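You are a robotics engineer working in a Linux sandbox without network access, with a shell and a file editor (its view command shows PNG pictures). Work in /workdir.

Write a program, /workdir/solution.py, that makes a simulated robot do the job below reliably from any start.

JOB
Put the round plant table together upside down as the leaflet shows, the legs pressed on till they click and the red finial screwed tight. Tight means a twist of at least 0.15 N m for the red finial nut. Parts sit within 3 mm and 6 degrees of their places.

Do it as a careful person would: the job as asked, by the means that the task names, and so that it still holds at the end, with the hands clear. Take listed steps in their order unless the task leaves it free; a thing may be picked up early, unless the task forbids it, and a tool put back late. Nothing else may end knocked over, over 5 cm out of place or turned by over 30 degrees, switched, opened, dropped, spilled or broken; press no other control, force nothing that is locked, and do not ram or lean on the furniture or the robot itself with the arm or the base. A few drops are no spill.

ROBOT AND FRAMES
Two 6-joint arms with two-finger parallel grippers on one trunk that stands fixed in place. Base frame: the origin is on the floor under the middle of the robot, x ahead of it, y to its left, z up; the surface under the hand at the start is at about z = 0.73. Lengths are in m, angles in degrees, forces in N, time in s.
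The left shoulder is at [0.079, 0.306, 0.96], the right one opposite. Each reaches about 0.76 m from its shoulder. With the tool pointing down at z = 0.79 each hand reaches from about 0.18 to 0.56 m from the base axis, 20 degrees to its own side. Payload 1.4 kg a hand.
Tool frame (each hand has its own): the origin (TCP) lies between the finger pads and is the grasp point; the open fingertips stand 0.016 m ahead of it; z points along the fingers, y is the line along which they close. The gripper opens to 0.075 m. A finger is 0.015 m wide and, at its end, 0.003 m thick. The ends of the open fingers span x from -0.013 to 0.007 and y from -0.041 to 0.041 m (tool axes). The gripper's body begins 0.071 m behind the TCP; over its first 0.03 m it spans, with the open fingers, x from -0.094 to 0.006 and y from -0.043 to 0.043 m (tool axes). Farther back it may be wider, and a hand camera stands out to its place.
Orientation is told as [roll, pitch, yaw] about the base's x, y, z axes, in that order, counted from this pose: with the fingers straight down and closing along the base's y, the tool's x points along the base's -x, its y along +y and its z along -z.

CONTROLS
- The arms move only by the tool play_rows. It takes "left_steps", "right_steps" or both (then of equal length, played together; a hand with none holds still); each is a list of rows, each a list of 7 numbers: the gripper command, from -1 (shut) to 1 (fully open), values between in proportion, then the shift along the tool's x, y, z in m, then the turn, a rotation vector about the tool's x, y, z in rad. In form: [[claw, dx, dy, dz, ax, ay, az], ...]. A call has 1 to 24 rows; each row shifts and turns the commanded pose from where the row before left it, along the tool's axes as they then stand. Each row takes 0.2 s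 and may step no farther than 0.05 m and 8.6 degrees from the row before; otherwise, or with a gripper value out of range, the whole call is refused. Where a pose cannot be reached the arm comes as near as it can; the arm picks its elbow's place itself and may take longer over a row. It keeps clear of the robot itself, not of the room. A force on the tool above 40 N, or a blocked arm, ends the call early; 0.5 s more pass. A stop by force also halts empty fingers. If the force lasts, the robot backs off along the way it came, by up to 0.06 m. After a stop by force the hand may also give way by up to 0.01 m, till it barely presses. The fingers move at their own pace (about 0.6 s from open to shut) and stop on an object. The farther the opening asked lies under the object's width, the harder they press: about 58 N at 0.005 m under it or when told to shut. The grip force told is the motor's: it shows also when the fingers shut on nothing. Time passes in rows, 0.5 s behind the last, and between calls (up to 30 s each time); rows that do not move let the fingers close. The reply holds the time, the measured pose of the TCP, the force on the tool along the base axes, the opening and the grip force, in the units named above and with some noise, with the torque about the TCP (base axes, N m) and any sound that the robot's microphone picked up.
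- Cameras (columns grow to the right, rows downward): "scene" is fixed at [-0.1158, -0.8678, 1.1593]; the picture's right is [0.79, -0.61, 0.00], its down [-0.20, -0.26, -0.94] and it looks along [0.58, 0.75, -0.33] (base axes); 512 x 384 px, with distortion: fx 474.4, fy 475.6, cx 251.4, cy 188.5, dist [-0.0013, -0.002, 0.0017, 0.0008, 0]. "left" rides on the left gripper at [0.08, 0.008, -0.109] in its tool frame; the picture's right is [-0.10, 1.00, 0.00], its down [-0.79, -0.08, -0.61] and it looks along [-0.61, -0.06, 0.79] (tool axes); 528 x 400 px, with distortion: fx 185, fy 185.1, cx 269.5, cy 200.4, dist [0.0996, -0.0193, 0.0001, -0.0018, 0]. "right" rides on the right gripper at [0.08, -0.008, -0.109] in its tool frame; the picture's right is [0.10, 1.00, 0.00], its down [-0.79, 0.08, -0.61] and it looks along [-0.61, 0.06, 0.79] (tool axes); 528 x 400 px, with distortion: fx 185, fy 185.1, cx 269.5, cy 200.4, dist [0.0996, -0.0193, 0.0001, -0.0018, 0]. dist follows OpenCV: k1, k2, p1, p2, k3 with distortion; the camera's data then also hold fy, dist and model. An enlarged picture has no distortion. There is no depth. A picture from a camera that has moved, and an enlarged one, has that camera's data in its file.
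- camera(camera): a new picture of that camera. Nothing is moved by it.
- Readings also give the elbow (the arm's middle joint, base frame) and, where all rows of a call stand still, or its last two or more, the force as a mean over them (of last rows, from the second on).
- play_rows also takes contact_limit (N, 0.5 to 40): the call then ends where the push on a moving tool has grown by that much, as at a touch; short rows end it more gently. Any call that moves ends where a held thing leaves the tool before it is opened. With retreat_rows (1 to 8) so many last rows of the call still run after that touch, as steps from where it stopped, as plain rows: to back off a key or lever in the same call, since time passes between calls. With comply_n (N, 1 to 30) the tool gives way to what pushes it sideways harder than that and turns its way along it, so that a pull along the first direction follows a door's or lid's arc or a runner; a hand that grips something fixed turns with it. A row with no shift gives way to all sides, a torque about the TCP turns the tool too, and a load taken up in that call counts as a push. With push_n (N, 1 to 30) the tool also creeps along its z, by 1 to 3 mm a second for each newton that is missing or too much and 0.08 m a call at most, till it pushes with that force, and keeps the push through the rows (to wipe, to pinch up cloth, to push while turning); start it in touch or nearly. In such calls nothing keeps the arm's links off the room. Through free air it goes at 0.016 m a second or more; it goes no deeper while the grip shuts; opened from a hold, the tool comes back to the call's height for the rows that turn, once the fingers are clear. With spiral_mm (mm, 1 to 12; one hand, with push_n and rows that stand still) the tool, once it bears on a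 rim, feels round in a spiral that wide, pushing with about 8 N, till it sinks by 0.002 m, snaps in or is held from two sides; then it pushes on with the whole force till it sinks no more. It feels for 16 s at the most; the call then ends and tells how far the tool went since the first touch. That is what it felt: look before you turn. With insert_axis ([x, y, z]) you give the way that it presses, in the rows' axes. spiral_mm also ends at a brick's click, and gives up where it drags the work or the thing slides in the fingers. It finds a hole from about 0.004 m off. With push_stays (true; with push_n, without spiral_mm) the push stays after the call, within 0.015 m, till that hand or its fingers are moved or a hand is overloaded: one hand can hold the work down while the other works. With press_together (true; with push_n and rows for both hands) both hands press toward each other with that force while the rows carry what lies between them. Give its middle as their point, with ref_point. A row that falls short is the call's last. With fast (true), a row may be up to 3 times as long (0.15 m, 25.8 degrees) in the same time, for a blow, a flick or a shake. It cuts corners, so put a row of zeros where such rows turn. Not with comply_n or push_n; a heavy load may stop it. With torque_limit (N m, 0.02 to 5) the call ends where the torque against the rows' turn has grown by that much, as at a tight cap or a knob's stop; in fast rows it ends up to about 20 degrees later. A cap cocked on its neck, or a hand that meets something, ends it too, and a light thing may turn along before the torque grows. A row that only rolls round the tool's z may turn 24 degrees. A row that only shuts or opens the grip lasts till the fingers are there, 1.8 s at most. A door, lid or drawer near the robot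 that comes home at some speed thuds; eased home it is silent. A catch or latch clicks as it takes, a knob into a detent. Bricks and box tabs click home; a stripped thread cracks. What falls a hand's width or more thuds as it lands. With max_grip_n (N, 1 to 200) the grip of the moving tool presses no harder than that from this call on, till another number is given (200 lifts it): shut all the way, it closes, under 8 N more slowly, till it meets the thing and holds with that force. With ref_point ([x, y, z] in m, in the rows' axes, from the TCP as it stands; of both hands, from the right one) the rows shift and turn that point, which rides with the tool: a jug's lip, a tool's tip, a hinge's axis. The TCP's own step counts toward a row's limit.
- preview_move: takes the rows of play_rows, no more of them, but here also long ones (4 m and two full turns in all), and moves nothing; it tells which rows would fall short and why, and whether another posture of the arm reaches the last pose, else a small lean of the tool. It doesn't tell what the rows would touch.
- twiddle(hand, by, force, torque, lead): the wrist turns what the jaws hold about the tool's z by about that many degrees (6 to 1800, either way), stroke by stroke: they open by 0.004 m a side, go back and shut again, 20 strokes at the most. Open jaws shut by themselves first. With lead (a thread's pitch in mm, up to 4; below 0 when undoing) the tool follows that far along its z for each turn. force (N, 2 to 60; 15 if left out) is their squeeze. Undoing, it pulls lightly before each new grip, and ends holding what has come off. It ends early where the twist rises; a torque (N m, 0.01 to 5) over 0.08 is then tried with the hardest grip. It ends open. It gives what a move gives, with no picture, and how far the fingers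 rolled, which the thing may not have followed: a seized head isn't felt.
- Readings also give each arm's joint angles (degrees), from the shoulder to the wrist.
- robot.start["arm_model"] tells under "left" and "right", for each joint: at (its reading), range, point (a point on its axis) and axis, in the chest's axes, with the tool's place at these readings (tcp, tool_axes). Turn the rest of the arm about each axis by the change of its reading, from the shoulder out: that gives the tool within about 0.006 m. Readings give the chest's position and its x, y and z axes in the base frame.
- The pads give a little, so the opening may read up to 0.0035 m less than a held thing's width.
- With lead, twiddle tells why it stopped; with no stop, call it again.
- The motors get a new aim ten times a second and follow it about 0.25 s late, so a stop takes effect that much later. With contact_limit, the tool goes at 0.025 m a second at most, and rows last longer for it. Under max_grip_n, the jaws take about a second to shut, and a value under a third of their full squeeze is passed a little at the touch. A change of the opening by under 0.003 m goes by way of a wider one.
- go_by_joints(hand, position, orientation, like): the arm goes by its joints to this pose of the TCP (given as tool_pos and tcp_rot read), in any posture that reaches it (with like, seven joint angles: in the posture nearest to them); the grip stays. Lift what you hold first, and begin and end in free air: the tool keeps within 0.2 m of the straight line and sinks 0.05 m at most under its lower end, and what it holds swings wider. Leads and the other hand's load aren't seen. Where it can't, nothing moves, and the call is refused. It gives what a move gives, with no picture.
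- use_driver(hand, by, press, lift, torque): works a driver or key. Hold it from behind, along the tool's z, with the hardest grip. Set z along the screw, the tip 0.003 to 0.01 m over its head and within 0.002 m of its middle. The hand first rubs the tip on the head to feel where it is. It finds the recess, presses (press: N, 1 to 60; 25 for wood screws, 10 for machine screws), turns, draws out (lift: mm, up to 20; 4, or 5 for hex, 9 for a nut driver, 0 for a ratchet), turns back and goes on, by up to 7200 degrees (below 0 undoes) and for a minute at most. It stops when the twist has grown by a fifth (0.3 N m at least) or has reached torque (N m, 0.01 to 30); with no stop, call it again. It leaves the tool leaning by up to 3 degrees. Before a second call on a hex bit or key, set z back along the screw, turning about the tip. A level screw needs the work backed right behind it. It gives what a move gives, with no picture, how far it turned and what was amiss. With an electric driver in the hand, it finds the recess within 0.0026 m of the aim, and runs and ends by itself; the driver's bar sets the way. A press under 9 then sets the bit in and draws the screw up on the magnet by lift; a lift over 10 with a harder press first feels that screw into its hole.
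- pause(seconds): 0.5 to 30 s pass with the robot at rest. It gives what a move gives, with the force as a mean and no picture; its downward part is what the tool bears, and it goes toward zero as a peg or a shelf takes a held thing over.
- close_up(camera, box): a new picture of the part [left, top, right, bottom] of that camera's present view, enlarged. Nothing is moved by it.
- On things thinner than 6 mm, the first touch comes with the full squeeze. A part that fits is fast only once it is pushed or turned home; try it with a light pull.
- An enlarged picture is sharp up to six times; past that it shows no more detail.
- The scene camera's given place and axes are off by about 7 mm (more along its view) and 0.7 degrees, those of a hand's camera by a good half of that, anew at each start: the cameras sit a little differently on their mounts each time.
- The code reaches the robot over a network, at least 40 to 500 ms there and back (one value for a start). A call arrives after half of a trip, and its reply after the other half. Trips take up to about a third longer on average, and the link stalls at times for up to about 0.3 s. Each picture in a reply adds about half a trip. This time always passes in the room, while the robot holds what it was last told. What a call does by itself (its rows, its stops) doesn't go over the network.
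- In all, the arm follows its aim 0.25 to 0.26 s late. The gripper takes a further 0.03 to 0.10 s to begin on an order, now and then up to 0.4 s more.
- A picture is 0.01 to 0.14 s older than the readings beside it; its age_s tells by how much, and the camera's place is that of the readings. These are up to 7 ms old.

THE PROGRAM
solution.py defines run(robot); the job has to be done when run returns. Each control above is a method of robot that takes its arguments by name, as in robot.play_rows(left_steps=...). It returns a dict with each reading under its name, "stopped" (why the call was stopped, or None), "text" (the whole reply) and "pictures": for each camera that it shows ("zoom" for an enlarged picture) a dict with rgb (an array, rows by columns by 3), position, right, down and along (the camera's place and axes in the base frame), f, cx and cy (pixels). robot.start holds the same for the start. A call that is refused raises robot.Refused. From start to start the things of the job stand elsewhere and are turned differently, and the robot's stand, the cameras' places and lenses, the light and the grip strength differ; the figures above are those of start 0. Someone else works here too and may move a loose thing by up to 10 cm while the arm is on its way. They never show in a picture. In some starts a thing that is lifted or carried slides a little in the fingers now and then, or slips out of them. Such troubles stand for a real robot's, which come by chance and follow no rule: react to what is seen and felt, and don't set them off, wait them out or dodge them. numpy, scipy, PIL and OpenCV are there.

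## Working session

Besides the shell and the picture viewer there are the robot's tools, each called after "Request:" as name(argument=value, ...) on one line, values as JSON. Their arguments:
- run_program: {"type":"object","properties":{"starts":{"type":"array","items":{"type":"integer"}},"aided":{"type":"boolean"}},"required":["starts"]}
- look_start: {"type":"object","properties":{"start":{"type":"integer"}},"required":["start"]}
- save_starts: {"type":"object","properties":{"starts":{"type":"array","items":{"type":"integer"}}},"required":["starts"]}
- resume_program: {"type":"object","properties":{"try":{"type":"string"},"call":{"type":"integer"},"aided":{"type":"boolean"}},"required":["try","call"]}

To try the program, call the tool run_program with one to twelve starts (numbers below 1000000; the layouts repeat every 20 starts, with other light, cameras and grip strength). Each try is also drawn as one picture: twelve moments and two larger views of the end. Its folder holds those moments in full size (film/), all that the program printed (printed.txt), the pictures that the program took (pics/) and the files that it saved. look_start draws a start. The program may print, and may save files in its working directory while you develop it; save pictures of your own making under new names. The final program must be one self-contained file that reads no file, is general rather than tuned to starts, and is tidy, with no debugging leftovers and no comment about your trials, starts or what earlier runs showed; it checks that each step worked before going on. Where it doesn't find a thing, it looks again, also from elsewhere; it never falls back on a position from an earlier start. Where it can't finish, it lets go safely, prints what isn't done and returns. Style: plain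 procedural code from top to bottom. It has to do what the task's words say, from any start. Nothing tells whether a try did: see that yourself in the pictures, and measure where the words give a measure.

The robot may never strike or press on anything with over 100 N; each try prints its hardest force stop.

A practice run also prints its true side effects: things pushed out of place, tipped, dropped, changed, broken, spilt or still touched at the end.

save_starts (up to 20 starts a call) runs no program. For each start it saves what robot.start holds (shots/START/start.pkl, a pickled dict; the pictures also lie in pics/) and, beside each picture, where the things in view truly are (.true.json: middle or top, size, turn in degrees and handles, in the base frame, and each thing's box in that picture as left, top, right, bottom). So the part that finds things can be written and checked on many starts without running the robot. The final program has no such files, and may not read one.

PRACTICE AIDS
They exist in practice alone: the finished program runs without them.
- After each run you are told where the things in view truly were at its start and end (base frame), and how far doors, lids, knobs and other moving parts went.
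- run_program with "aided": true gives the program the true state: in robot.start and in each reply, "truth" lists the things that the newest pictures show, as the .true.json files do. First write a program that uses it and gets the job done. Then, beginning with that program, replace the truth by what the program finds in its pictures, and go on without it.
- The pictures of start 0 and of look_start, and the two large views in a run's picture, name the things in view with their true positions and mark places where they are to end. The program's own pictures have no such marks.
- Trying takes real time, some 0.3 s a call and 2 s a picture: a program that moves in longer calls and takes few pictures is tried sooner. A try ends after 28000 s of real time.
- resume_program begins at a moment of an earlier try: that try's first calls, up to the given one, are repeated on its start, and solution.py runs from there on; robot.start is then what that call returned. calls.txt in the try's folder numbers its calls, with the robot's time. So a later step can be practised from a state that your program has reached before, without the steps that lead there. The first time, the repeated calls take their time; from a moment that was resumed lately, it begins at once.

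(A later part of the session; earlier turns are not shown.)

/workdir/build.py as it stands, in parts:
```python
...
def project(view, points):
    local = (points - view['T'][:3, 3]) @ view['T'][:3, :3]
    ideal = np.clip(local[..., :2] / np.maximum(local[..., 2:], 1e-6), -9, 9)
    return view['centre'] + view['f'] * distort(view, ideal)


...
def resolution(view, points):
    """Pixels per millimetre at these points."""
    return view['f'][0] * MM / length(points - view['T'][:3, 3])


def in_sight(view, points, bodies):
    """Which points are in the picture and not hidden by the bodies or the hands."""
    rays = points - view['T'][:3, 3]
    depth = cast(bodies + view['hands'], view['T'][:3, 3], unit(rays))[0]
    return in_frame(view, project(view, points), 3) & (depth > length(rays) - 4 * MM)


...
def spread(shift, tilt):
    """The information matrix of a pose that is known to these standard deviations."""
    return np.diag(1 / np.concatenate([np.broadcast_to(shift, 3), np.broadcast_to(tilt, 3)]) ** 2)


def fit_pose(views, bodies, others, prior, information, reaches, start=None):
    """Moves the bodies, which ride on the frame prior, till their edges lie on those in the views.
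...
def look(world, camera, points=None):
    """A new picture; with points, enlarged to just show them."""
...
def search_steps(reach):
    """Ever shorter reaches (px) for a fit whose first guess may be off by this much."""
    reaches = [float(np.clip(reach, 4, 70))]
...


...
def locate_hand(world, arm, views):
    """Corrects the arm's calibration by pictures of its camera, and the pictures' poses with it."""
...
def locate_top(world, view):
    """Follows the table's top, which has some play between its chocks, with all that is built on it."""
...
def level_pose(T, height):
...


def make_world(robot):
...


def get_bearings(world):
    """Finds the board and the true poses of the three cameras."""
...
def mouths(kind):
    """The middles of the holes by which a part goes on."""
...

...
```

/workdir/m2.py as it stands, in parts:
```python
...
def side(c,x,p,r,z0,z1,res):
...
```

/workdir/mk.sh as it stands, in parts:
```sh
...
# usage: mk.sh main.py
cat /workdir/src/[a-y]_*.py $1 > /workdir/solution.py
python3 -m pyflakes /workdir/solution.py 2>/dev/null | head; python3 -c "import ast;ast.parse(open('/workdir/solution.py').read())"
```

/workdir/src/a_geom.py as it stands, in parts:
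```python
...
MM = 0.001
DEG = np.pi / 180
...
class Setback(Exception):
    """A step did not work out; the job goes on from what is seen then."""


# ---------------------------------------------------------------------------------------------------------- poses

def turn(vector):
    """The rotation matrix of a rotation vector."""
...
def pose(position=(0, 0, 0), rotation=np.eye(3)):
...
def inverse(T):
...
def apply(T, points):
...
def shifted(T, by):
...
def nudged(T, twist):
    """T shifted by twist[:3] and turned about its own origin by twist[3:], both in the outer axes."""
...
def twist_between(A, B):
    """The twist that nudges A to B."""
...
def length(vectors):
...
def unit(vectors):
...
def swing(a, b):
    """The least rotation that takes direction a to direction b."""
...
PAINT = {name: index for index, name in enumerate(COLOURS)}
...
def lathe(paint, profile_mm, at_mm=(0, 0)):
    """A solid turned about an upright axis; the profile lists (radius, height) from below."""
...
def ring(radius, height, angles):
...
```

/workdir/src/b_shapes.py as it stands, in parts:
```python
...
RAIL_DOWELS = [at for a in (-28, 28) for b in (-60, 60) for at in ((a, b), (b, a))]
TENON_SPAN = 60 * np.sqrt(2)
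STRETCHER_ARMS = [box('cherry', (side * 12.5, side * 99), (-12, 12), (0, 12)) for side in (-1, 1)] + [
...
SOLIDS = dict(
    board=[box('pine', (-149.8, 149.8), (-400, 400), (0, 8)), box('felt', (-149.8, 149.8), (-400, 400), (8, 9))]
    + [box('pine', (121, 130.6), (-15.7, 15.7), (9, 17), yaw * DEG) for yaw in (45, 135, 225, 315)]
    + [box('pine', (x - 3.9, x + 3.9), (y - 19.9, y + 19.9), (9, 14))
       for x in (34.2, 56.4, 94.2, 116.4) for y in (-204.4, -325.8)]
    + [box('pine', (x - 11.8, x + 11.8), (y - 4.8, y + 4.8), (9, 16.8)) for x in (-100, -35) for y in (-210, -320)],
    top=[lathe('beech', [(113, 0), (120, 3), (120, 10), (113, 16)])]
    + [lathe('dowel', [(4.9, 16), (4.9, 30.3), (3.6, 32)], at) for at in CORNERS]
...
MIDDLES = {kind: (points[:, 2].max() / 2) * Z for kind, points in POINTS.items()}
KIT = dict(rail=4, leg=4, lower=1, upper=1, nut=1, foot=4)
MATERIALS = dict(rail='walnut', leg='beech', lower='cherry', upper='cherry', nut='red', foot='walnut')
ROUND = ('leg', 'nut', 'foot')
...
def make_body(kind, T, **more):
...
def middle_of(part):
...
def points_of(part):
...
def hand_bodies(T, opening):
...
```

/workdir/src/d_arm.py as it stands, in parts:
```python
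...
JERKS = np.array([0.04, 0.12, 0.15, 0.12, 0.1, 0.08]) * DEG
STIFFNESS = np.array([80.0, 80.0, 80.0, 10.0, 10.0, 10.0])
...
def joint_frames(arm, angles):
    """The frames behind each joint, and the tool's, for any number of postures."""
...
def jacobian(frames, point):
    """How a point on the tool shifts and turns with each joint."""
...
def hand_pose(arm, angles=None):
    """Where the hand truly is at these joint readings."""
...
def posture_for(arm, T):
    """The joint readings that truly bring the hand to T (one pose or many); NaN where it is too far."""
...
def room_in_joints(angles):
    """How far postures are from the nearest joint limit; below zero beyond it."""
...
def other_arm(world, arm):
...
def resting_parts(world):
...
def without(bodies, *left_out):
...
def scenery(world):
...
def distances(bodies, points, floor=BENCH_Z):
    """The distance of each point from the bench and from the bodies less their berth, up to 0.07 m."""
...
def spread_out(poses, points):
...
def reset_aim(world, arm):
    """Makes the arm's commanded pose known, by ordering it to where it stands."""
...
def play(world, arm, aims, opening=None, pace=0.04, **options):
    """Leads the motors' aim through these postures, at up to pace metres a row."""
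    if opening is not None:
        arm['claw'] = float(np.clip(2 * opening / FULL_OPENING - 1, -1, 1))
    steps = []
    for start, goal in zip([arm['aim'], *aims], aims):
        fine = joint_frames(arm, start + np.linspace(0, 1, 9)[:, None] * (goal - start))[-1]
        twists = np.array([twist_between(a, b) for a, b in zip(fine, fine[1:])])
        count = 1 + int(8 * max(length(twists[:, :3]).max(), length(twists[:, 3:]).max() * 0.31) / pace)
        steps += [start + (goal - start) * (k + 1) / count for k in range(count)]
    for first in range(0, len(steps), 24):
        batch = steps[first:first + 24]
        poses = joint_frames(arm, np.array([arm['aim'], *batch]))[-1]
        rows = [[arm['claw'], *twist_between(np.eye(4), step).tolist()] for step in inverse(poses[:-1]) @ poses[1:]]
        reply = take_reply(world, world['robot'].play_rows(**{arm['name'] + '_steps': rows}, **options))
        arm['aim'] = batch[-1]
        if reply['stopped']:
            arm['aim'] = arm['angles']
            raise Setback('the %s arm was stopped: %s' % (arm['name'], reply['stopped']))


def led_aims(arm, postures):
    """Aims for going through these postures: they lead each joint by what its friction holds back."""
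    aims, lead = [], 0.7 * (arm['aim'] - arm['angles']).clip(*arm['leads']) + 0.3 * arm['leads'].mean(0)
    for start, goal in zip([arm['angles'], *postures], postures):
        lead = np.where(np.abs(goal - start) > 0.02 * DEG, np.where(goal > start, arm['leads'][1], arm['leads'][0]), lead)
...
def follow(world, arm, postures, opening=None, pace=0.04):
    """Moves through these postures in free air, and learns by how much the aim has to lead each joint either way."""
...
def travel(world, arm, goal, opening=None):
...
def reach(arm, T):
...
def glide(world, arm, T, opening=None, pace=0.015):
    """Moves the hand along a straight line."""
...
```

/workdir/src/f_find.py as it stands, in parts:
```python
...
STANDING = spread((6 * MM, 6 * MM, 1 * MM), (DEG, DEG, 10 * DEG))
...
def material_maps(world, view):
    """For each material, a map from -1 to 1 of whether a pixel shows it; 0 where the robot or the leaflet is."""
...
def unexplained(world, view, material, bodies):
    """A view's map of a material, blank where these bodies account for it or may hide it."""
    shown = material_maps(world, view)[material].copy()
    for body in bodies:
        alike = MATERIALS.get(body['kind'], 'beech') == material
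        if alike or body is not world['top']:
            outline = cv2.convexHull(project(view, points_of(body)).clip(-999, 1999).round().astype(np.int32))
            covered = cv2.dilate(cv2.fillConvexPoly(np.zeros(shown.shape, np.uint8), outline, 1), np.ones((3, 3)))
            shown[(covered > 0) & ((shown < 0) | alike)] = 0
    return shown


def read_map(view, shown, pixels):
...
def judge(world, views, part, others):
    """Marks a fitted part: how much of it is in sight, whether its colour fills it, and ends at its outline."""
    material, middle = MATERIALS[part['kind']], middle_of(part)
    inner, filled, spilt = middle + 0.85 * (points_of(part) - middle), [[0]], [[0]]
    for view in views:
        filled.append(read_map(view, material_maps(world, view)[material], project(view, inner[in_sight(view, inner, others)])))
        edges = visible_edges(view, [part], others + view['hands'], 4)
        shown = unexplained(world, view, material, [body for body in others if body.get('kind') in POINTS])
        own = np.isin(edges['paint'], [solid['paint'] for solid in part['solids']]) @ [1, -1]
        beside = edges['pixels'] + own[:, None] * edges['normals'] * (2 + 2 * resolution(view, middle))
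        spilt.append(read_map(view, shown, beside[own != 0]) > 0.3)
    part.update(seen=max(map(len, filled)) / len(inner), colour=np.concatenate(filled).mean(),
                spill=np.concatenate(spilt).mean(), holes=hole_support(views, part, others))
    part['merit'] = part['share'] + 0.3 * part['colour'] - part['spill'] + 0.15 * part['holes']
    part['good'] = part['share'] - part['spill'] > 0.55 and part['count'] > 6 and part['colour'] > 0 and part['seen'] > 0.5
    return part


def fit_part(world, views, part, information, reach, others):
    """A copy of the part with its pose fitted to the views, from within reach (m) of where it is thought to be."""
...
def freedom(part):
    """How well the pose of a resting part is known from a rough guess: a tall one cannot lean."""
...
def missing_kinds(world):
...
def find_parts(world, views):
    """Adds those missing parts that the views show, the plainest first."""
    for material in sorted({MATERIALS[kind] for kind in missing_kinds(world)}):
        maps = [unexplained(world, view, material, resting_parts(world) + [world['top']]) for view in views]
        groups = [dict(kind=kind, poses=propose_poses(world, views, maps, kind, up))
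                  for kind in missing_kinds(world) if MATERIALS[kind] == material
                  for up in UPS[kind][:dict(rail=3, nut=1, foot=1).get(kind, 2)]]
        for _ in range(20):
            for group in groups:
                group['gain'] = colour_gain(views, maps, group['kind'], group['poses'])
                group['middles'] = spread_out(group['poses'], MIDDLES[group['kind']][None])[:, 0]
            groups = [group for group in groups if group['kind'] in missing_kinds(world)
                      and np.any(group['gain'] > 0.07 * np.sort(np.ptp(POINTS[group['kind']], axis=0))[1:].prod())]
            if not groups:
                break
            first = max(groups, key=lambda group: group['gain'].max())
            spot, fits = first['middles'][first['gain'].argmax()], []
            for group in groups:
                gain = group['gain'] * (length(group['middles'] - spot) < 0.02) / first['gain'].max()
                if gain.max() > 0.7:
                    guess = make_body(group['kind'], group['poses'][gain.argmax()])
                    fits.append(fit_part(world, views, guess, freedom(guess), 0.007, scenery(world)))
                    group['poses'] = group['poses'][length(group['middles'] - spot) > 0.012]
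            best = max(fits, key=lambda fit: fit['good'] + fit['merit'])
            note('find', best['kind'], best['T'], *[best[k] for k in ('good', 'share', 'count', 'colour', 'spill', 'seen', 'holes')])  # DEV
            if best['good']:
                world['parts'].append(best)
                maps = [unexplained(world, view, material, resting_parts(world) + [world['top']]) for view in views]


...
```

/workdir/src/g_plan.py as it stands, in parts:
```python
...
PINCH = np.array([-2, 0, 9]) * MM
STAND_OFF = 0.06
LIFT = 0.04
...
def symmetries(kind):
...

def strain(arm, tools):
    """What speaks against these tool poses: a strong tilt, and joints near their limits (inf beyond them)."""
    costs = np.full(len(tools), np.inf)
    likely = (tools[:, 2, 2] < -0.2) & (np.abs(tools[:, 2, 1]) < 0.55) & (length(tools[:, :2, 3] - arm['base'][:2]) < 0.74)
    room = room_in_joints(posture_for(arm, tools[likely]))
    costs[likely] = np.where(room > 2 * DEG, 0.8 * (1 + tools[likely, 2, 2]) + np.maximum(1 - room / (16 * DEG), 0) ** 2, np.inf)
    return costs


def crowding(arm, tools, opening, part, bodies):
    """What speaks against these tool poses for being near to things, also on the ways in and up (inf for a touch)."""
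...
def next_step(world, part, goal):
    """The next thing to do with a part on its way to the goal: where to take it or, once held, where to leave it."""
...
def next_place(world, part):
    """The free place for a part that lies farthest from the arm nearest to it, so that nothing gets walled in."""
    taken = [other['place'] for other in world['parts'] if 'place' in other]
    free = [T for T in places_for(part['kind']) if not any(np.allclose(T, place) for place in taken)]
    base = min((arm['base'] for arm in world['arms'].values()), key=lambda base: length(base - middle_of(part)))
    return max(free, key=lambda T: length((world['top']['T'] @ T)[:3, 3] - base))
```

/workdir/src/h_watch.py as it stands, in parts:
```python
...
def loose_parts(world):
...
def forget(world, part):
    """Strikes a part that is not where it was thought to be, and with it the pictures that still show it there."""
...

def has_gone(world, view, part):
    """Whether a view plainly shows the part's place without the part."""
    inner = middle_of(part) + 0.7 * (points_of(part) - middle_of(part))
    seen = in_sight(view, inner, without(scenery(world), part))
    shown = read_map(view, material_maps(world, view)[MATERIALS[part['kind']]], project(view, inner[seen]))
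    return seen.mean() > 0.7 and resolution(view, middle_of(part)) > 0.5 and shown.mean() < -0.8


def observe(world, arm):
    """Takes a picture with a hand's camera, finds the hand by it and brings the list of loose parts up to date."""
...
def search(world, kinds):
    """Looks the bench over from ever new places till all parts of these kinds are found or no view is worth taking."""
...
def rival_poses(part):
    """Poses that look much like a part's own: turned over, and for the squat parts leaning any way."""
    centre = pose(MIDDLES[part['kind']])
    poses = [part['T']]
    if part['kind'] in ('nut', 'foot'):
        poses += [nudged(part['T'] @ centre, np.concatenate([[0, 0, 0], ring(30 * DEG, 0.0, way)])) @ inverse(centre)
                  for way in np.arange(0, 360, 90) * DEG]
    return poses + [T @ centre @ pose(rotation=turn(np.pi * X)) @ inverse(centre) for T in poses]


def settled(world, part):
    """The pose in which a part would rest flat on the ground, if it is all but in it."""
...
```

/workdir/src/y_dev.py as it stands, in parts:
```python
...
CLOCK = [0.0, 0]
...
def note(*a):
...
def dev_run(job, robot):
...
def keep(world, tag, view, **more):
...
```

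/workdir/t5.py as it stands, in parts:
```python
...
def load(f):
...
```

View /workdir/v/m.png

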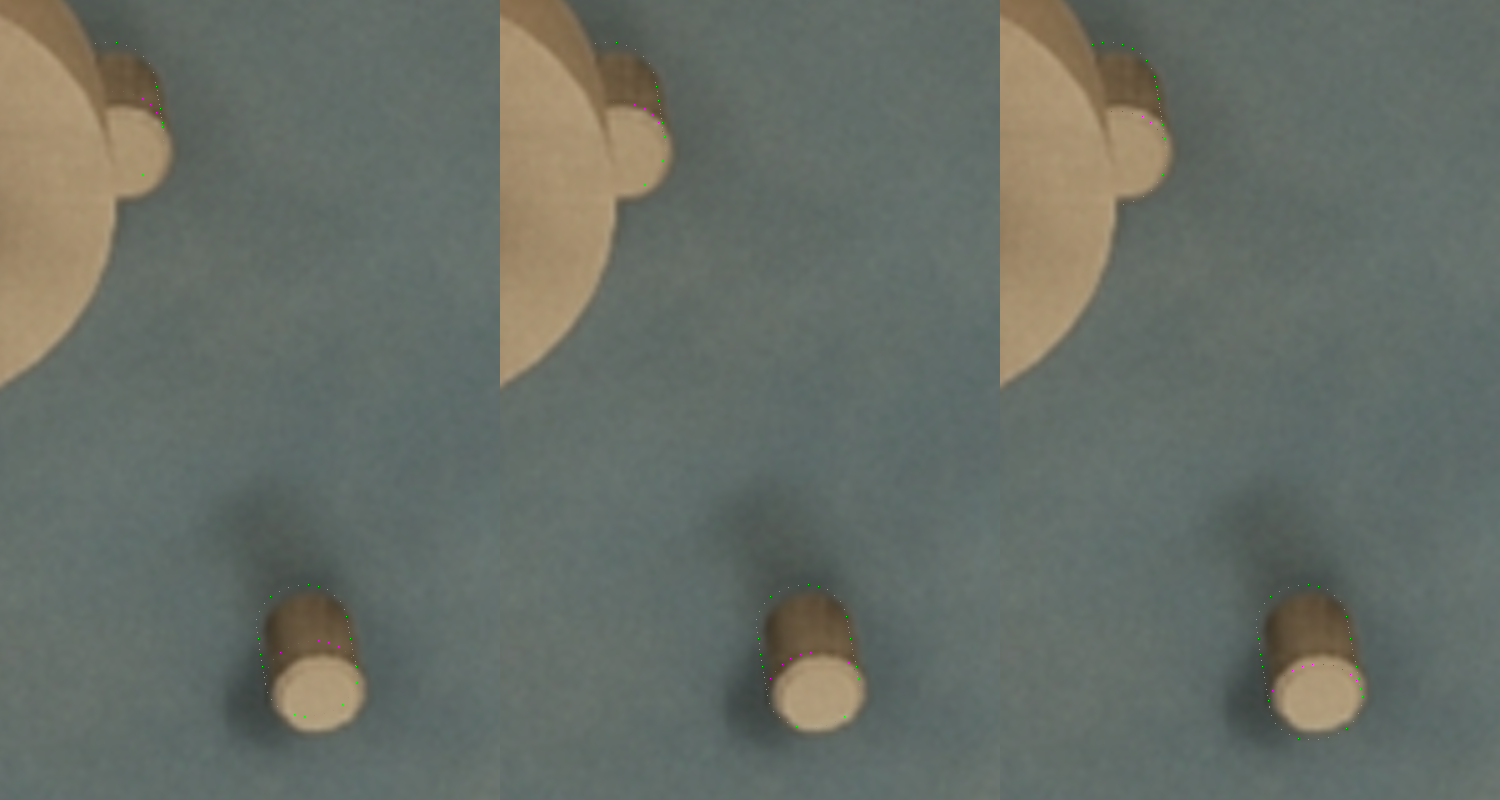

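```bash
cd /workdir && python3 - <<'EOF'
def sub(p,*pairs):
    p='/workdir/src/'+p;s=open(p).read()
    for a,b in pairs:
        assert s.count(a)==1,(p,a,s.count(a))
        s=s.replace(a,b)
    open(p,'w').write(s)
open('/workdir/ed.py','w').write('''def sub(p,*pairs):
    p='/workdir/src/'+p;s=open(p).read()
    for a,b in pairs:
        assert s.count(a)==1,(p,a,s.count(a))
        s=s.replace(a,b)
    open(p,'w').write(s)
def func(p,name,text):
    import re
    p='/workdir/src/'+p;s=open(p).read()
    a=s.index('\\ndef '+name+'(')+1;m=re.search(r'\\n\\n\\n(?=\\S)',s[a:]);b=a+m.start()+1 if m else len(s)
    text=text.strip('\\n')
    open(p,'w').write(s[:a]+text+'\\n'+s[b:] if text else s[:a-2]+s[b:])
''')
from ed import *
sub('b_shapes.py',("for x in (-100, -35) for y in (-210, -320)],","for x in (-100, -35) for y in (-210, -320)]\n    + [lathe('dowel', [(4.4, 9), (4.4, 21)], at) for at in LEG_PEGS],"),
 ("TENON_SPAN =","LEG_PEGS = [(85, y) for y in (169, 231, 293, 355)]\nTENON_SPAN ="))
func('d_arm.py','home_in','''
def home_in(world, arm, T, points, tolerance_mm, steps, way=-Z):
    """Inches the hand towards T till these points of the tool are within the tolerance (across a way down, in height).

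    A joint never moves without a little jerk, so each step moves only the joints that are worth it.
    """
    across, height = np.array(tolerance_mm) * MM
    scale = np.diag([1 / across, 1 / across, 1 / height]) @ (np.eye(3) + np.outer(way + Z, Z))

    def miss(angles):
        hand = hand_pose(arm, angles)
        off = (apply(T, points) - apply(hand, points)) @ scale.T / np.sqrt(len(points))
        return np.concatenate([off.ravel(), twist_between(hand, T)[3:] * 0.02 / across])

    for step in range(steps + 1):
        now = miss(arm['angles'])
        note('  home', step, apply(hand_pose(arm), points[0]) - apply(T, points[0]), length(now), (arm['angles'] - posture_for(arm, T))[None] / DEG)  # DEV
        if length(now) < 1 or step == steps:
            return length(now)
        rates = np.column_stack([now - miss(arm['angles'] + 0.001 * joint) for joint in np.eye(6)]) / 0.001
        moves = [np.linalg.pinv(rates * used) @ now * used for used in itertools.product((0, 1), repeat=6) if any(used)]
        move = min(moves, key=lambda move: np.sum((now - rates @ move) ** 2) + np.sum((rates * JERKS * (move != 0)) ** 2))
        follow(world, arm, [arm['angles'] + move])
''')
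func('d_arm.py','bear','''
def bear(world, arm, postures, forces, point, pace=0.02, **options):
    """Moves through the postures while a point of the tool bears on what it touches with these forces.

    The joints are springs, so a force is had by leading the aim beyond the posture.
    """
    frames = joint_frames(arm, np.array(postures))
    rates = jacobian(frames, spread_out(frames[-1], point[None])[:, 0])[:, :3]
    torques = np.einsum('ni,nij->nj', np.broadcast_to(forces, (len(postures), 3)), rates)
    play(world, arm, led_aims(arm, postures) + torques / STIFFNESS, pace=pace, **options)


def ease(world, arm):
    """Takes the load off the joints."""
    play(world, arm, [arm['angles'] + arm['leads'].mean(0)], pace=0.02)


def set_fingers(world, arm, opening):
    play(world, arm, [arm['aim']], opening)
''')
sub('d_arm.py',("""        if reply['stopped']:
            arm['aim'] = arm['angles']
            raise Setback('the %s arm was stopped: %s' % (arm['name'], reply['stopped']))
""","""        if reply['stopped']:
            reset_aim(world, arm)
        if arm['held'] and arm['opening'] < 4 * MM:
            lost, arm['held'] = arm['held'], None
            forget(world, lost)
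            raise Setback('the %s slipped out of the fingers' % lost['kind'])
        if reply['stopped']:
            raise Stop('the %s arm was %s' % (arm['name'], reply['stopped']))
"""))
sub('a_geom.py',('''from what is seen then."""
''','''from what is seen then."""


class Stop(Setback):
    """The robot ended a move early."""
'''))
sub('f_find.py',("""    part['good'] = part['share'] - part['spill'] > 0.55 and part['count'] > 6 and part['colour'] > 0 and part['seen'] > 0.5
""","""    coloured = part['colour'] > 0 or material == 'beech' and part['share'] > 0.72 and part['count'] > 60
    part['good'] = part['share'] - part['spill'] > 0.55 and part['count'] > 6 and coloured and part['seen'] > 0.5
"""),
('''the plainest first."""
''','''the plainest first."""
    for at in LEG_PEGS:
        guess = make_body('leg', world['board']['T'] @ pose(np.array([*at, 9]) * MM))
        if 'leg' in missing_kinds(world) and distances(resting_parts(world), middle_of(guess)) > 0.013:
            fit = fit_part(world, views, guess, spread(2 * MM, DEG), 0.004, scenery(world))
            note('peg', *[fit[k] for k in ('good', 'share', 'count', 'colour', 'spill', 'seen')])  # DEV
            world['parts'] += [fit] * int(fit['good'])
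'''))
func('h_watch.py','has_gone','''
def has_gone(world, view, part):
    """Whether a view plainly shows the part's place without the part."""
    inner, others = middle_of(part) + 0.7 * (points_of(part) - middle_of(part)), without(scenery(world), part)
    seen = in_sight(view, inner, others)
    shown = read_map(view, material_maps(world, view)[MATERIALS[part['kind']]], project(view, inner[seen]))
    return (seen.mean() > 0.7 and resolution(view, middle_of(part)) > 0.5 and shown.mean() < -0.7
            and fit_part(world, [view], part, spread(3 * MM, 2 * DEG), 0.004, others)['share'] < 0.55)
''')
func('h_watch.py','examine','''
def surroundings(part, margin):
    return points_of(part) + margin * unit(points_of(part) - middle_of(part))


def measure_part(world, view, part):
    """The best fit of a resting part in a close view, from near where it is thought to be."""
    others, centre, fits = without(scenery(world), part), pose(MIDDLES[part['kind']]), []
    for scatter in np.linspace(0, 1.2, 12) ** 0.5:
        jog = scatter * world['random'].normal(size=6) / np.sqrt(np.diag(freedom(part)))
        guess = dict(part, T=nudged(part['T'] @ centre, jog) @ inverse(centre))
        fits.append(fit_part(world, [view], guess, freedom(part), 0.005, others))
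        if fits[-1]['share'] > 0.8:
            break
    best = max(fits, key=lambda fit: fit['merit'])
    fits = [fit_part(world, [view], dict(best, T=T), freedom(best), 0.004, others) for T in rival_poses(best)]
    best = max(fits + [dict(best, merit=best['merit'] + 0.03)], key=lambda fit: fit['merit'])
    if settled(world, best) is not None:
        best = fit_part(world, [view], dict(best, T=settled(world, best)), STANDING, 0.002, others)
    note('examine', part['kind'], part['T'], '->', best['T'], *[best[k] for k in ('good', 'share', 'count', 'colour', 'spill', 'seen', 'holes')], [f['merit'] for f in fits])  # DEV
    keep(world, 'examine', view, part=dict(part), best=best)  # DEV
    return best


def examine(world, arm, part):
    """Measures a loose part closely from where the hand stands."""
    observe(world, arm)
    if not any(part is other for other in world['parts']):
        raise Setback('the %s has gone' % part['kind'])
    fit = measure_part(world, look(world, arm['name'], surroundings(part, 0.012)), part)
    if fit['share'] - fit['spill'] < 0.5:
        forget(world, part)
        raise Setback('the %s is not where it was' % part['kind'])
    part.update(fit)
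''')
sub('h_watch.py',("    return poses + [T @ centre","    return poses[1:] + [T @ centre"))
sub('g_plan.py',("points_of" if 0 else "def strain(","def strain("))
EOF
cat > src/i_work.py <<'EOF'


# --------------------------------------------------------------------------------------------- taking and leaving parts

def park(world, arm):
    """Takes an arm out of the way, to its own side."""
    goal = np.array([55 * arm['side'], 0, 10, 80, 0, 0]) * DEG
    if length(goal - arm['angles']) > 5 * DEG:
        travel(world, arm, goal)


def held_part(arm):
    return dict(arm['held'], T=hand_pose(arm) @ arm['grip'])


def measure_grip(world, arm, view, shift, tilt):
    """Measures how the held part sits between the fingers; since it was last known it may have slid by shift and tilt."""
    hand = hand_pose(arm)
    pinch, axes = hand @ pose(PINCH), np.kron(np.eye(2), hand[:3, :3])
    bare, fits = dict(view, hands=hand_bodies(hand, arm['opening'])), []
    for widening, lean in ((1, 0), (3, 0), (3, -12), (3, 12), (4, -25), (4, 25)):
        information = axes @ spread(np.array(shift) * widening, np.array(tilt) * widening) @ axes.T
        steps = search_steps(resolution(view, pinch[:3, 3]) * widening * (max(shift) + max(tilt) * 0.04) / MM)
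        fits.append(fit_pose([bare], [held_part(arm)], scenery(world), pinch, information, steps[:1] + steps,
                             pinch @ pose(rotation=turn(lean * DEG * Y))))
        if fits[-1]['share'] > 0.75:
            break
    best = max(fits, key=lambda fit: fit['share'])
    note('grip', twist_between(np.eye(4), inverse(pinch) @ best['T']), [f['share'] for f in fits], best['count'], arm['opening'] / MM)  # DEV
    keep(world, 'grip', bare, part=held_part(arm), best=dict(held_part(arm), T=best['T'] @ inverse(pinch) @ held_part(arm)['T']), hand=hand, opening=arm['opening'], shift=shift, tilt=tilt)  # DEV
    if best['share'] > 0.4:
        arm['grip'] = inverse(hand) @ best['T'] @ pose(-PINCH) @ arm['grip']


def back_off(world, arm, way):
    """Moves the hand by as much of this way as the arm can reach."""
    for share in (1, 0.7, 0.4):
        T = shifted(hand_pose(arm), share * way)
        if room_in_joints(posture_for(arm, T)) > 0:
            return glide(world, arm, T)


def let_go(world, arm, opening):
    """Eases the arm, opens the fingers and draws them back."""
    ease(world, arm)
    if arm['held']:
        arm['held']['T'], arm['held'] = held_part(arm)['T'], None
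    set_fingers(world, arm, opening)
    back_off(world, arm, -STAND_OFF * hand_pose(arm)[:3, 2])


def take(world, arm, part, step):
    """Picks a loose part up, unless a close look shows that it lies otherwise than the step was planned for."""
    before = part['T']
    park(world, other_arm(world, arm))
    travel(world, arm, reach(arm, step['tool'] @ pose(-STAND_OFF * Z)), step['opening'])
    examine(world, arm, part)
    if part['kind'] in ROUND:
        part['T'] = pose(part['T'][:3, 3], swing(before[:3, 2], part['T'][:3, 2]) @ before[:3, :3])
    tool = part['T'] @ inverse(before) @ step['tool']
    change = twist_between(step['tool'], tool)
    if length(change[:3]) > 0.008 or length(change[3:]) > 6 * DEG:
        return
    glide(world, arm, tool @ pose(-0.024 * Z))
    home_in(world, arm, tool @ pose(-0.022 * Z), [PINCH], (2, 6), 2, tool[:3, 2] / -tool[2, 2])
    glide(world, arm, tool @ pose(-0.001 * Z), pace=0.01)
    home_in(world, arm, tool, [PINCH], (2.5, 1.8), 3)
    set_fingers(world, arm, 0)
    note('closed', arm['opening'] / MM, arm['squeeze'], twist_between(tool, hand_pose(arm)))  # DEV
    if not -5 * MM < arm['opening'] - step['width'] < 4 * MM + 0.02 * step['skew']:
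        let_go(world, arm, max(step['opening'], arm['opening'] + 0.01))
        raise Setback('the fingers missed the %s' % part['kind'])
    offset = apply(inverse(hand_pose(arm)) @ tool, PINCH) - PINCH
    arm.update(held=part, grip=shifted(step['grip'], offset * [1, 0, 1]))
    world['views'] = []
    back_off(world, arm, LIFT * Z)
    view = look(world, arm['name'], surroundings(held_part(arm), 0.012))
    measure_grip(world, arm, view, np.array([2, 0.7, 2]) * MM, np.array([2, 3, 2]) * DEG + 0.2 * step['skew'])


def set_down(world, arm, step):
    """Leaves the held part on the felt."""
    travel(world, arm, reach(arm, shifted(step['tool'], 0.03 * Z)))
    observe(world, arm)
    glide(world, arm, shifted(step['tool'], 0.006 * Z))
    home_in(world, arm, shifted(step['tool'], 0.003 * Z), [PINCH], (1.5, 2), 2)
    bear(world, arm, [reach(arm, shifted(step['tool'], height * MM * Z)) for height in (1, -1, -3)], 0, PINCH)
    let_go(world, arm, step['opening'])


# ---------------------------------------------------------------------------------------------- joining the parts

# How far each part slides on over its dowels, tenons or stud.
ENTRY = dict(rail=10 * MM, leg=16 * MM, lower=21 * MM, upper=21 * MM, nut=7 * MM, foot=9 * MM)
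MOUTHS = {kind: np.array([solid['middle'] for solid in SOLIDS[kind]
                          if solid['paint'] == PAINT['hole'] and solid['middle'][2] < MM]) for kind in KIT}


def tool_over(world, arm, place, offset):
    """The hand's pose that holds its part at this offset from a place on the table's top."""
    return shifted(world['top']['T'] @ place, offset) @ inverse(arm['grip'])


def offsets_from(world, part, place):
    """How far the mouths of a part's holes are from where they belong."""
    return apply(part['T'], MOUTHS[part['kind']]) - apply(world['top']['T'] @ place, MOUTHS[part['kind']])


def sight(world, arm, place):
    """Finds the hand, the table and the held part in one close picture of the place."""
    around = ring(0.05, np.array([[-0.01], [0.02]]), np.arange(8) * np.pi / 4).reshape(-1, 3)
    view = look(world, arm['name'], np.vstack([apply(world['top']['T'] @ place, around), points_of(held_part(arm))]))
    if locate_hand(world, arm, [view]):
        locate_top(world, view)
    measure_grip(world, arm, view, np.array([1, 0.4, 1]) * MM, np.array([0.7, 2, 0.7]) * DEG)


def stirring(count, force):
    """Level forces that go round, grow and end, to help a part find its way and slide on."""
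    return ring(np.append(np.linspace(0.3, 1, count - 2), [0, 0]) * force, 0.0, np.arange(count) * 60 * DEG)


def press(world, arm, place, heights, forces, first=()):
    """Leads the held part through these heights over its place under these forces, and tells how high it stays."""
    postures = [*first, *(reach(arm, tool_over(world, arm, place, height * Z)) for height in heights)]
    bear(world, arm, postures, forces, arm['grip'][:3, 3])
    note('press', heights[-1] / MM, forces[-1] * MM, list(offsets_from(world, held_part(arm), place)), arm['force'] * MM)  # DEV
    return offsets_from(world, held_part(arm), place)[:, 2].max()


def start_on(world, arm, place, aside):
    """Lines the held part up just over its dowels and dips it onto them; tells how high it then is."""
    kind, seat = arm['held']['kind'], (world['top']['T'] @ place)[:3, 3]
    entry, shoulder = ENTRY[kind], np.eye(6)[1]
    # A leg comes down outside its corner, since the rails' ends leave it next to no room.
    outside = (kind == 'leg') * 0.08 * (seat - world['top']['T'][:3, 3]) * [1, 1, 0]
    glide(world, arm, tool_over(world, arm, place, outside + (entry + 8 * MM) * Z))
    home_in(world, arm, tool_over(world, arm, place, outside + (entry + 7 * MM) * Z), apply(arm['grip'], MOUTHS[kind]), (4, 4), 3)
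    sight(world, arm, place)
    # The dip is the shoulder's alone, which makes its way certain.
    motion = jacobian(joint_frames(arm, arm['angles']), seat + entry * Z)[:3] @ shoulder
    way = motion / -motion[2]
    home_in(world, arm, tool_over(world, arm, place, aside + (entry - 0.5 * MM) * Z - 4 * MM * way),
            apply(arm['grip'], MOUTHS[kind]), (0.7, 3), 7, way)
    gap = offsets_from(world, held_part(arm), place)[:, 2].max() - entry
    dip = [arm['angles'] + shoulder * depth / -motion[2] for depth in np.linspace(0.3, 1, 3) * (gap + 3.5 * MM)]
    return press(world, arm, place, entry - np.array([5, 6]) * MM, np.array([0, 0, 0, 0, 0, -1])[:, None] * Z, dip + dip[-1:])


def mount(world, arm, place):
    """Puts the held part on its dowels or tenons and presses it home; a leg has to click."""
    kind = arm['held']['kind']
    world['heard'] = ''
    for attempt in range(6):
        height = start_on(world, arm, place, ring(1.2 * MM * (attempt > 1), 0.0, attempt * np.pi / 2))
        if abs(height - ENTRY[kind]) < 3.5 * MM:
            height = press(world, arm, place, [ENTRY[kind] - 4 * MM] * 14, stirring(14, 2.2) - Z)
        if height > ENTRY[kind] - 3.5 * MM:
            continue
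        height = press(world, arm, place, [height / 2, 0, 0, 0], np.array([1, 3, 5, 5])[:, None] * -Z)
        for force in (7, 10):
            if 'snap' in world['heard'] if kind == 'leg' else height < 0.5 * MM:
                break
            height = press(world, arm, place, [0] * 10, stirring(10, 2) - force * Z)
        if kind == 'leg' and 'snap' in world['heard']:
            return note('final', kind, attempt)
        ease(world, arm)
        sight(world, arm, place)
        note('final', kind, attempt, list(offsets_from(world, held_part(arm), place)))  # DEV
        if kind != 'leg' and length(offsets_from(world, held_part(arm), place) + 0.7 * MM * Z).max() < 2.8 * MM:
            return
    raise Setback('the %s does not go on' % kind)


def stroke_for(world, arm, T, grip, opening):
    """The longest run of tool poses that turns a round part at T clockwise."""
    tools = T @ symmetries('nut')[::-1] @ inverse(grip)
    usable = strain(arm, tools) < 1.0
    usable[usable] = np.isfinite(crowding(arm, tools[usable], opening, make_body('nut', T), scenery(world)))
    runs = [list(itertools.takewhile(lambda k: usable[k], (first + np.arange(13)) % 24)) for first in range(24)]
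    return tools[max(runs, key=len)]


def screw(world, arm, place, opening):
    start_on(world, arm, place, 0)
    T = world['top']['T'] @ place
    tools, height = stroke_for(world, arm, T, arm['grip'], opening), (inverse(T) @ held_part(arm)['T'])[2, 3]
    note('stroke', len(tools))
    for stroke in range(24):
        try:
            bear(world, arm, [reach(arm, shifted(tool, height * Z)) for tool in [*tools[1:], tools[-1]]], -3 * Z, arm['grip'][:3, 3], pace=0.043, torque_limit=0.25)
        except Stop as e:
            note('stop', e, inverse(T) @ held_part(arm)['T'])
            break
        height = (inverse(T) @ held_part(arm)['T'])[2, 3] + 0.5 * MM
        note('turned', stroke, inverse(T) @ held_part(arm)['T'], arm['force'] * MM)
        ease(world, arm)
        if stroke < 2: sight(world, arm, place)
        set_fingers(world, arm, opening + 4 * MM)
        follow(world, arm, [reach(arm, shifted(tool, (height + 4 * MM) * Z)) for tool in [*tools[::-1], tools[0]]], pace=0.043)
        home_in(world, arm, shifted(tools[0], height * Z), [PINCH], (2, 2), 2)
        set_fingers(world, arm, 0)
    ease(world, arm)
    sight(world, arm, place)
    note('final nut', inverse(T) @ held_part(arm)['T'])


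def confirm(world, arm, part, place):
    """Counts a part that was let go as built in, if a close picture shows it in its place."""
    view = look(world, arm['name'], surroundings(part, 0.05))
    locate_hand(world, arm, [view])
    fit = fit_part(world, [view], part, spread(2 * MM, 3 * DEG), 0.003, without(scenery(world), part))
    note('confirm', part['kind'], list(offsets_from(world, fit, place)), fit['T'], fit['share'], fit['count'])  # DEV
    keep(world, 'confirm', view, part=dict(part), best=fit)  # DEV
    part.update(place=place, T=world['top']['T'] @ place)


def install(world, part):
    """Brings a loose part to its place, with as many changes of grip as that takes."""
    place = next_place(world, part)
    goal = world['top']['T'] @ place
    for _ in range(14):
        step = next_step(world, part, goal)
        arm = step['arm']
        if not arm['held']:
            take(world, arm, part, step)
        elif step['T'] is not goal:
            set_down(world, arm, step)
        else:
            if part['kind'] == 'nut':
                step['tool'] = stroke_for(world, arm, goal, arm['grip'], step['opening'])[0]
            place = level_pose(place @ inverse(goal) @ step['tool'] @ arm['grip'], place[2, 3])
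            travel(world, arm, reach(arm, shifted(step['tool'], LIFT * Z)))
            locate_top(world, observe(world, arm))
            if part['kind'] == 'nut':
                screw(world, arm, place, step['opening'])
            else:
                mount(world, arm, place)
            let_go(world, arm, step['opening'])
            return confirm(world, arm, part, place)
    raise Setback('the %s gets no nearer to its place' % part['kind'])


# --------------------------------------------------------------------------------------------------- the whole job

def still_to_build(world):
    built = [part['kind'] for part in world['parts'] if 'place' in part]
    return [kind for kind, count in KIT.items() for _ in range(count - built.count(kind))]


def choose_part(world, kind):
    """The part to go on with: one that is in hand, else the handiest of this kind that has given the least trouble."""
    for arm in world['arms'].values():
        if arm['held']:
            return arm['held']
    if missing_kinds(world):
        search(world, [kind])
    parts = [part for part in loose_parts(world) if part['kind'] == kind]
    if not parts:
        raise Setback('no %s is to be seen' % kind)
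    return min(parts, key=lambda part: part.get('tries', 0) + min(length(middle_of(part) - arm['base'])
                                                                  for arm in world['arms'].values()))


def assemble(world):
    setbacks = 0
    while still_to_build(world) and setbacks < 4:
        try:
            part = choose_part(world, still_to_build(world)[0])
            note('=====', part['kind'], part['T'])  # DEV
            checkpoint(world)  # DEV
            part['tries'] = part.get('tries', 0) + 1
            install(world, part)
            setbacks = 0
        except Setback as setback:
            print('Setback:', setback)
            note('SETBACK', setback)  # DEV
            setbacks += 1
EOF
python3 - <<'EOF'
import sys;sys.path.insert(0,'/workdir')
from ed import *
sub('g_plan.py',("if not any(np.allclose(T, place) for place in taken)]","if all(length(apply(T, mouths[0]) - apply(place, mouths)).min() > 0.005 for place in taken)]"),
("    taken = [other['place'] for other in world['parts'] if 'place' in other]","    taken, mouths = [other['place'] for other in world['parts'] if 'place' in other], MOUTHS[part['kind']]"))
EOF
cat >> src/y_dev.py <<'EOF'
def checkpoint(world):
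    pickle.dump(dict(world, robot=None, lenses={k: dict(v, rgb=None) for k, v in world['lenses'].items()}, views=[]), open('world_%d.pkl' % CLOCK[1], 'wb'))
def restore(robot, path):
    world = pickle.load(open(path, 'rb')); world['robot'] = robot
    return world
EOF
cat > main.py <<'EOF'


def job(robot):
    world = make_world(robot)
    get_bearings(world)
    for arm in world['arms'].values():
        reset_aim(world, arm)
    search(world, KIT)
    print('missing', missing_kinds(world), CLOCK)
    assemble(world)
    for arm in world['arms'].values():
        park(world, arm)
    print('not done', still_to_build(world))

def run(robot):
    dev_run(job, robot)
EOF
./mk.sh main.py
```

```text
(no output)
```

Request:
run_program(starts=[6,18,10,11], aided=true)

```text
start 6: the program ran to its end; ended at 869 s after 659 calls; force stops 0; side effects: none; picture: runs/013_start6/film.png
truly, at the start (base frame, m): walnut apron rail middle [0.477, -0.279, 0.754], turned 99.0 degrees; walnut bun foot middle [0.577, 0.082, 0.74], turned -112.0 degrees; walnut apron rail middle [0.582, -0.457, 0.751], turned 12.0 degrees; walnut bun foot middle [0.543, 0.256, 0.749], turned 15.0 degrees; walnut apron rail middle [0.58, -0.241, 0.745], turned 103.0 degrees; walnut bun foot middle [0.404, 0.18, 0.749], turned 0.0 degrees; walnut apron rail middle [0.482, -0.387, 0.754], turned 5.0 degrees; walnut bun foot middle [0.203, 0.071, 0.74], turned -143.0 degrees; stretcher with the stud middle [0.37, -0.355, 0.756], turned -90.0 degrees; stretcher with the middle hole middle [0.305, -0.355, 0.753], turned -90.0 degrees; turned table leg middle [0.49, 0.265, 0.817], turned -90.0 degrees; turned table leg middle [0.49, 0.203, 0.817], turned -90.0 degrees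; turned table leg middle [0.49, 0.141, 0.817], turned -90.0 degrees; turned table leg middle [0.49, 0.079, 0.817], turned -90.0 degrees; red finial nut middle [0.29, 0.283, 0.748], turned -97.0 degrees; round plant table top middle [0.405, -0.09, 0.755], turned -90.0 degrees
truly, at the end (base frame, m): walnut apron rail middle [0.465, -0.091, 0.77], turned 90.0 degrees; walnut bun foot middle [0.345, -0.031, 0.912], turned -112.0 degrees; walnut apron rail middle [0.345, -0.092, 0.77], turned 90.0 degrees; walnut bun foot middle [0.465, -0.031, 0.912], turned -121.0 degrees; walnut apron rail middle [0.406, -0.152, 0.77], turned 0.0 degrees; walnut bun foot middle [0.345, -0.152, 0.912], turned -1.0 degrees; walnut apron rail middle [0.405, -0.031, 0.77], turned 1.0 degrees; walnut bun foot middle [0.465, -0.151, 0.912], turned -54.0 degrees; stretcher with the stud middle [0.405, -0.092, 0.9], turned 45.0 degrees; stretcher with the middle hole middle [0.404, -0.092, 0.896], turned -45.0 degrees; turned table leg middle [0.465, -0.151, 0.833], turned -60.0 degrees; turned table leg middle [0.345, -0.152, 0.833], turned -89.0 degrees; turned table leg middle [0.465, -0.031, 0.833], turned 164.0 degrees; turned table leg middle [0.345, -0.032, 0.833], turned 90.0 degrees; red finial nut middle [0.405, -0.092, 0.914], turned -30.0 degrees
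missing [] [23.8, 12]
Setback: the leg does not go on
not done []
calls 659 pics 119 real 1898 cpu 42

start 18: the program ran to its end; ended at 779 s after 548 calls; force stops 0; side effects: none; picture: runs/013_start18/film.png
truly, at the start (base frame, m): walnut apron rail middle [0.574, -0.234, 0.75], turned 121.0 degrees; walnut bun foot middle [0.315, 0.303, 0.749], turned -40.0 degrees; walnut apron rail middle [0.42, -0.463, 0.754], turned 90.0 degrees; walnut bun foot middle [0.58, 0.099, 0.74], turned -23.0 degrees; walnut apron rail middle [0.431, -0.346, 0.754], turned 110.0 degrees; walnut bun foot middle [0.332, 0.232, 0.749], turned -105.0 degrees; walnut apron rail middle [0.487, -0.364, 0.754], turned 83.0 degrees; walnut bun foot middle [0.582, -0.069, 0.74], turned 32.0 degrees; stretcher with the stud middle [0.548, -0.436, 0.748], turned -77.0 degrees; stretcher with the middle hole middle [0.305, -0.355, 0.753], turned -90.0 degrees; turned table leg middle [0.49, 0.265, 0.817], turned -90.0 degrees; turned table leg middle [0.49, 0.203, 0.817], turned -90.0 degrees; turned table leg middle [0.49, 0.141, 0.817], turned -90.0 degrees; turned table leg middle [0.49, 0.079, 0.817], turned -90.0 degrees; red finial nut middle [0.443, 0.089, 0.748], turned -161.0 degrees; round plant table top middle [0.405, -0.09, 0.755], turned -90.0 degrees
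truly, at the end (base frame, m): walnut apron rail middle [0.344, -0.089, 0.77], turned 90.0 degrees; walnut bun foot middle [0.464, -0.148, 0.912], turned 19.0 degrees; walnut apron rail middle [0.405, -0.029, 0.77], turned -180.0 degrees; walnut bun foot middle [0.464, -0.029, 0.912], turned -23.0 degrees; walnut apron rail middle [0.464, -0.088, 0.77], turned -90.0 degrees; walnut bun foot middle [0.344, -0.149, 0.912], turned -16.0 degrees; walnut apron rail middle [0.405, -0.148, 0.77], turned 0.0 degrees; walnut bun foot middle [0.344, -0.029, 0.912], turned 31.0 degrees; stretcher with the stud middle [0.404, -0.089, 0.9], turned 45.0 degrees; stretcher with the middle hole middle [0.405, -0.089, 0.896], turned -45.0 degrees; turned table leg middle [0.464, -0.148, 0.833], turned -90.0 degrees; turned table leg middle [0.344, -0.149, 0.833], turned -46.0 degrees; turned table leg middle [0.464, -0.028, 0.833], turned -75.0 degrees; turned table leg middle [0.344, -0.029, 0.833], turned 90.0 degrees; red finial nut middle [0.404, -0.089, 0.911], turned -76.0 degrees
missing [] [2.6, 4]
not done []
calls 548 pics 115 real 1548 cpu 48

start 10: the program ran to its end; ended at 91 s after 74 calls; force stops 0; side effects: none; picture: runs/013_start10/film.png
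truly, at the start (base frame, m): walnut apron rail middle [0.424, -0.305, 0.754], turned -80.0 degrees; walnut bun foot middle [0.297, 0.187, 0.749], turned 85.0 degrees; walnut apron rail middle [0.567, -0.505, 0.751], turned -28.0 degrees; walnut bun foot middle [0.578, 0.242, 0.74], turned -5.0 degrees; walnut apron rail middle [0.227, -0.332, 0.75], turned -38.0 degrees; walnut bun foot middle [0.579, 0.111, 0.74], turned -61.0 degrees; walnut apron rail middle [0.603, -0.375, 0.745], turned 84.0 degrees; walnut bun foot middle [0.353, 0.283, 0.749], turned -129.0 degrees; stretcher with the stud middle [0.37, -0.355, 0.756], turned -90.0 degrees; stretcher with the middle hole middle [0.305, -0.355, 0.753], turned -90.0 degrees; turned table leg middle [0.49, 0.265, 0.817], turned -90.0 degrees; turned table leg middle [0.49, 0.203, 0.817], turned -90.0 degrees; turned table leg middle [0.49, 0.141, 0.817], turned -90.0 degrees; turned table leg middle [0.49, 0.079, 0.817], turned -90.0 degrees; red finial nut middle [0.226, 0.0, 0.739], turned -175.0 degrees; round plant table top middle [0.405, -0.09, 0.755], turned -90.0 degrees
truly, at the end (base frame, m): walnut apron rail middle [0.424, -0.305, 0.754], turned -80.0 degrees; walnut bun foot middle [0.297, 0.187, 0.749], turned 85.0 degrees; walnut apron rail middle [0.567, -0.506, 0.751], turned -28.0 degrees; walnut bun foot middle [0.578, 0.242, 0.74], turned -5.0 degrees; walnut apron rail middle [0.465, -0.09, 0.77], turned 91.0 degrees; walnut bun foot middle [0.579, 0.111, 0.74], turned -61.0 degrees; walnut apron rail middle [0.603, -0.375, 0.745], turned 84.0 degrees; walnut bun foot middle [0.353, 0.283, 0.749], turned -129.0 degrees; stretcher with the stud middle [0.37, -0.355, 0.756], turned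 -90.0 degrees; stretcher with the middle hole middle [0.305, -0.355, 0.753], turned -90.0 degrees; turned table leg middle [0.49, 0.265, 0.817], turned -90.0 degrees; turned table leg middle [0.49, 0.203, 0.817], turned -90.0 degrees; turned table leg middle [0.49, 0.141, 0.817], turned -90.0 degrees; turned table leg middle [0.49, 0.079, 0.817], turned -90.0 degrees; red finial nut middle [0.226, 0.0, 0.739], turned -175.0 degrees; round plant table top middle [0.405, -0.09, 0.755], turned -90.0 degrees
missing [] [14.8, 8]
Setback: the rail is not where it was
Setback: the rail is not where it was
Setback: the rail is not where it was
Setback: the rail is not where it was
not done ['rail', 'rail', 'rail', 'leg', 'leg', 'leg', 'leg', 'lower', 'upper', 'nut', 'foot', 'foot', 'foot', 'foot']
calls 74 pics 25 real 208 cpu 12

start 11: the program ran to its end; ended at 594 s after 370 calls; force stops 0; side effects: none; picture: runs/013_start11/film.png
truly, at the start (base frame, m): walnut apron rail middle [0.211, -0.339, 0.745], turned -98.0 degrees; walnut bun foot middle [0.394, 0.224, 0.749], turned -53.0 degrees; walnut apron rail middle [0.485, -0.448, 0.754], turned 87.0 degrees; walnut bun foot middle [0.475, 0.336, 0.74], turned 177.0 degrees; walnut apron rail middle [0.552, -0.328, 0.754], turned 175.0 degrees; walnut bun foot middle [0.58, 0.007, 0.74], turned -62.0 degrees; walnut apron rail middle [0.573, -0.466, 0.751], turned 175.0 degrees; walnut bun foot middle [0.276, 0.247, 0.749], turned -47.0 degrees; stretcher with the stud middle [0.37, -0.355, 0.756], turned -90.0 degrees; stretcher with the middle hole middle [0.305, -0.355, 0.753], turned -90.0 degrees; turned table leg middle [0.49, 0.265, 0.817], turned -90.0 degrees; turned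 table leg middle [0.49, 0.203, 0.817], turned -90.0 degrees; turned table leg middle [0.49, 0.141, 0.817], turned -90.0 degrees; turned table leg middle [0.49, 0.079, 0.817], turned -90.0 degrees; red finial nut middle [0.584, -0.04, 0.739], turned 179.0 degrees; round plant table top middle [0.405, -0.09, 0.755], turned -90.0 degrees
truly, at the end (base frame, m): walnut apron rail middle [0.464, -0.091, 0.77], turned -89.0 degrees; walnut bun foot middle [0.394, 0.224, 0.749], turned -53.0 degrees; walnut apron rail middle [0.404, -0.03, 0.77], turned -180.0 degrees; walnut bun foot middle [0.475, 0.336, 0.74], turned 177.0 degrees; walnut apron rail middle [0.404, -0.151, 0.77], turned -180.0 degrees; walnut bun foot middle [0.58, 0.007, 0.74], turned -62.0 degrees; walnut apron rail middle [0.344, -0.091, 0.77], turned -90.0 degrees; walnut bun foot middle [0.276, 0.247, 0.749], turned -47.0 degrees; stretcher with the stud middle [0.403, -0.091, 0.9], turned -135.0 degrees; stretcher with the middle hole middle [0.403, -0.091, 0.896], turned -45.0 degrees; turned table leg middle [0.464, -0.15, 0.833], turned -74.0 degrees; turned table leg middle [0.344, -0.151, 0.833], turned -135.0 degrees; turned table leg middle [0.464, -0.03, 0.833], turned -90.0 degrees; turned table leg middle [0.344, -0.031, 0.833], turned -90.0 degrees; red finial nut middle [0.397, -0.079, 0.914], turned 75.0 degrees
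missing [] [26.5, 14]
Setback: the nut slipped out of the fingers
Setback: the nut is not where it was
Setback: no nut is to be seen
Setback: no nut is to be seen
not done ['nut', 'foot', 'foot', 'foot', 'foot']
calls 370 pics 118 real 1056 cpu 49
```

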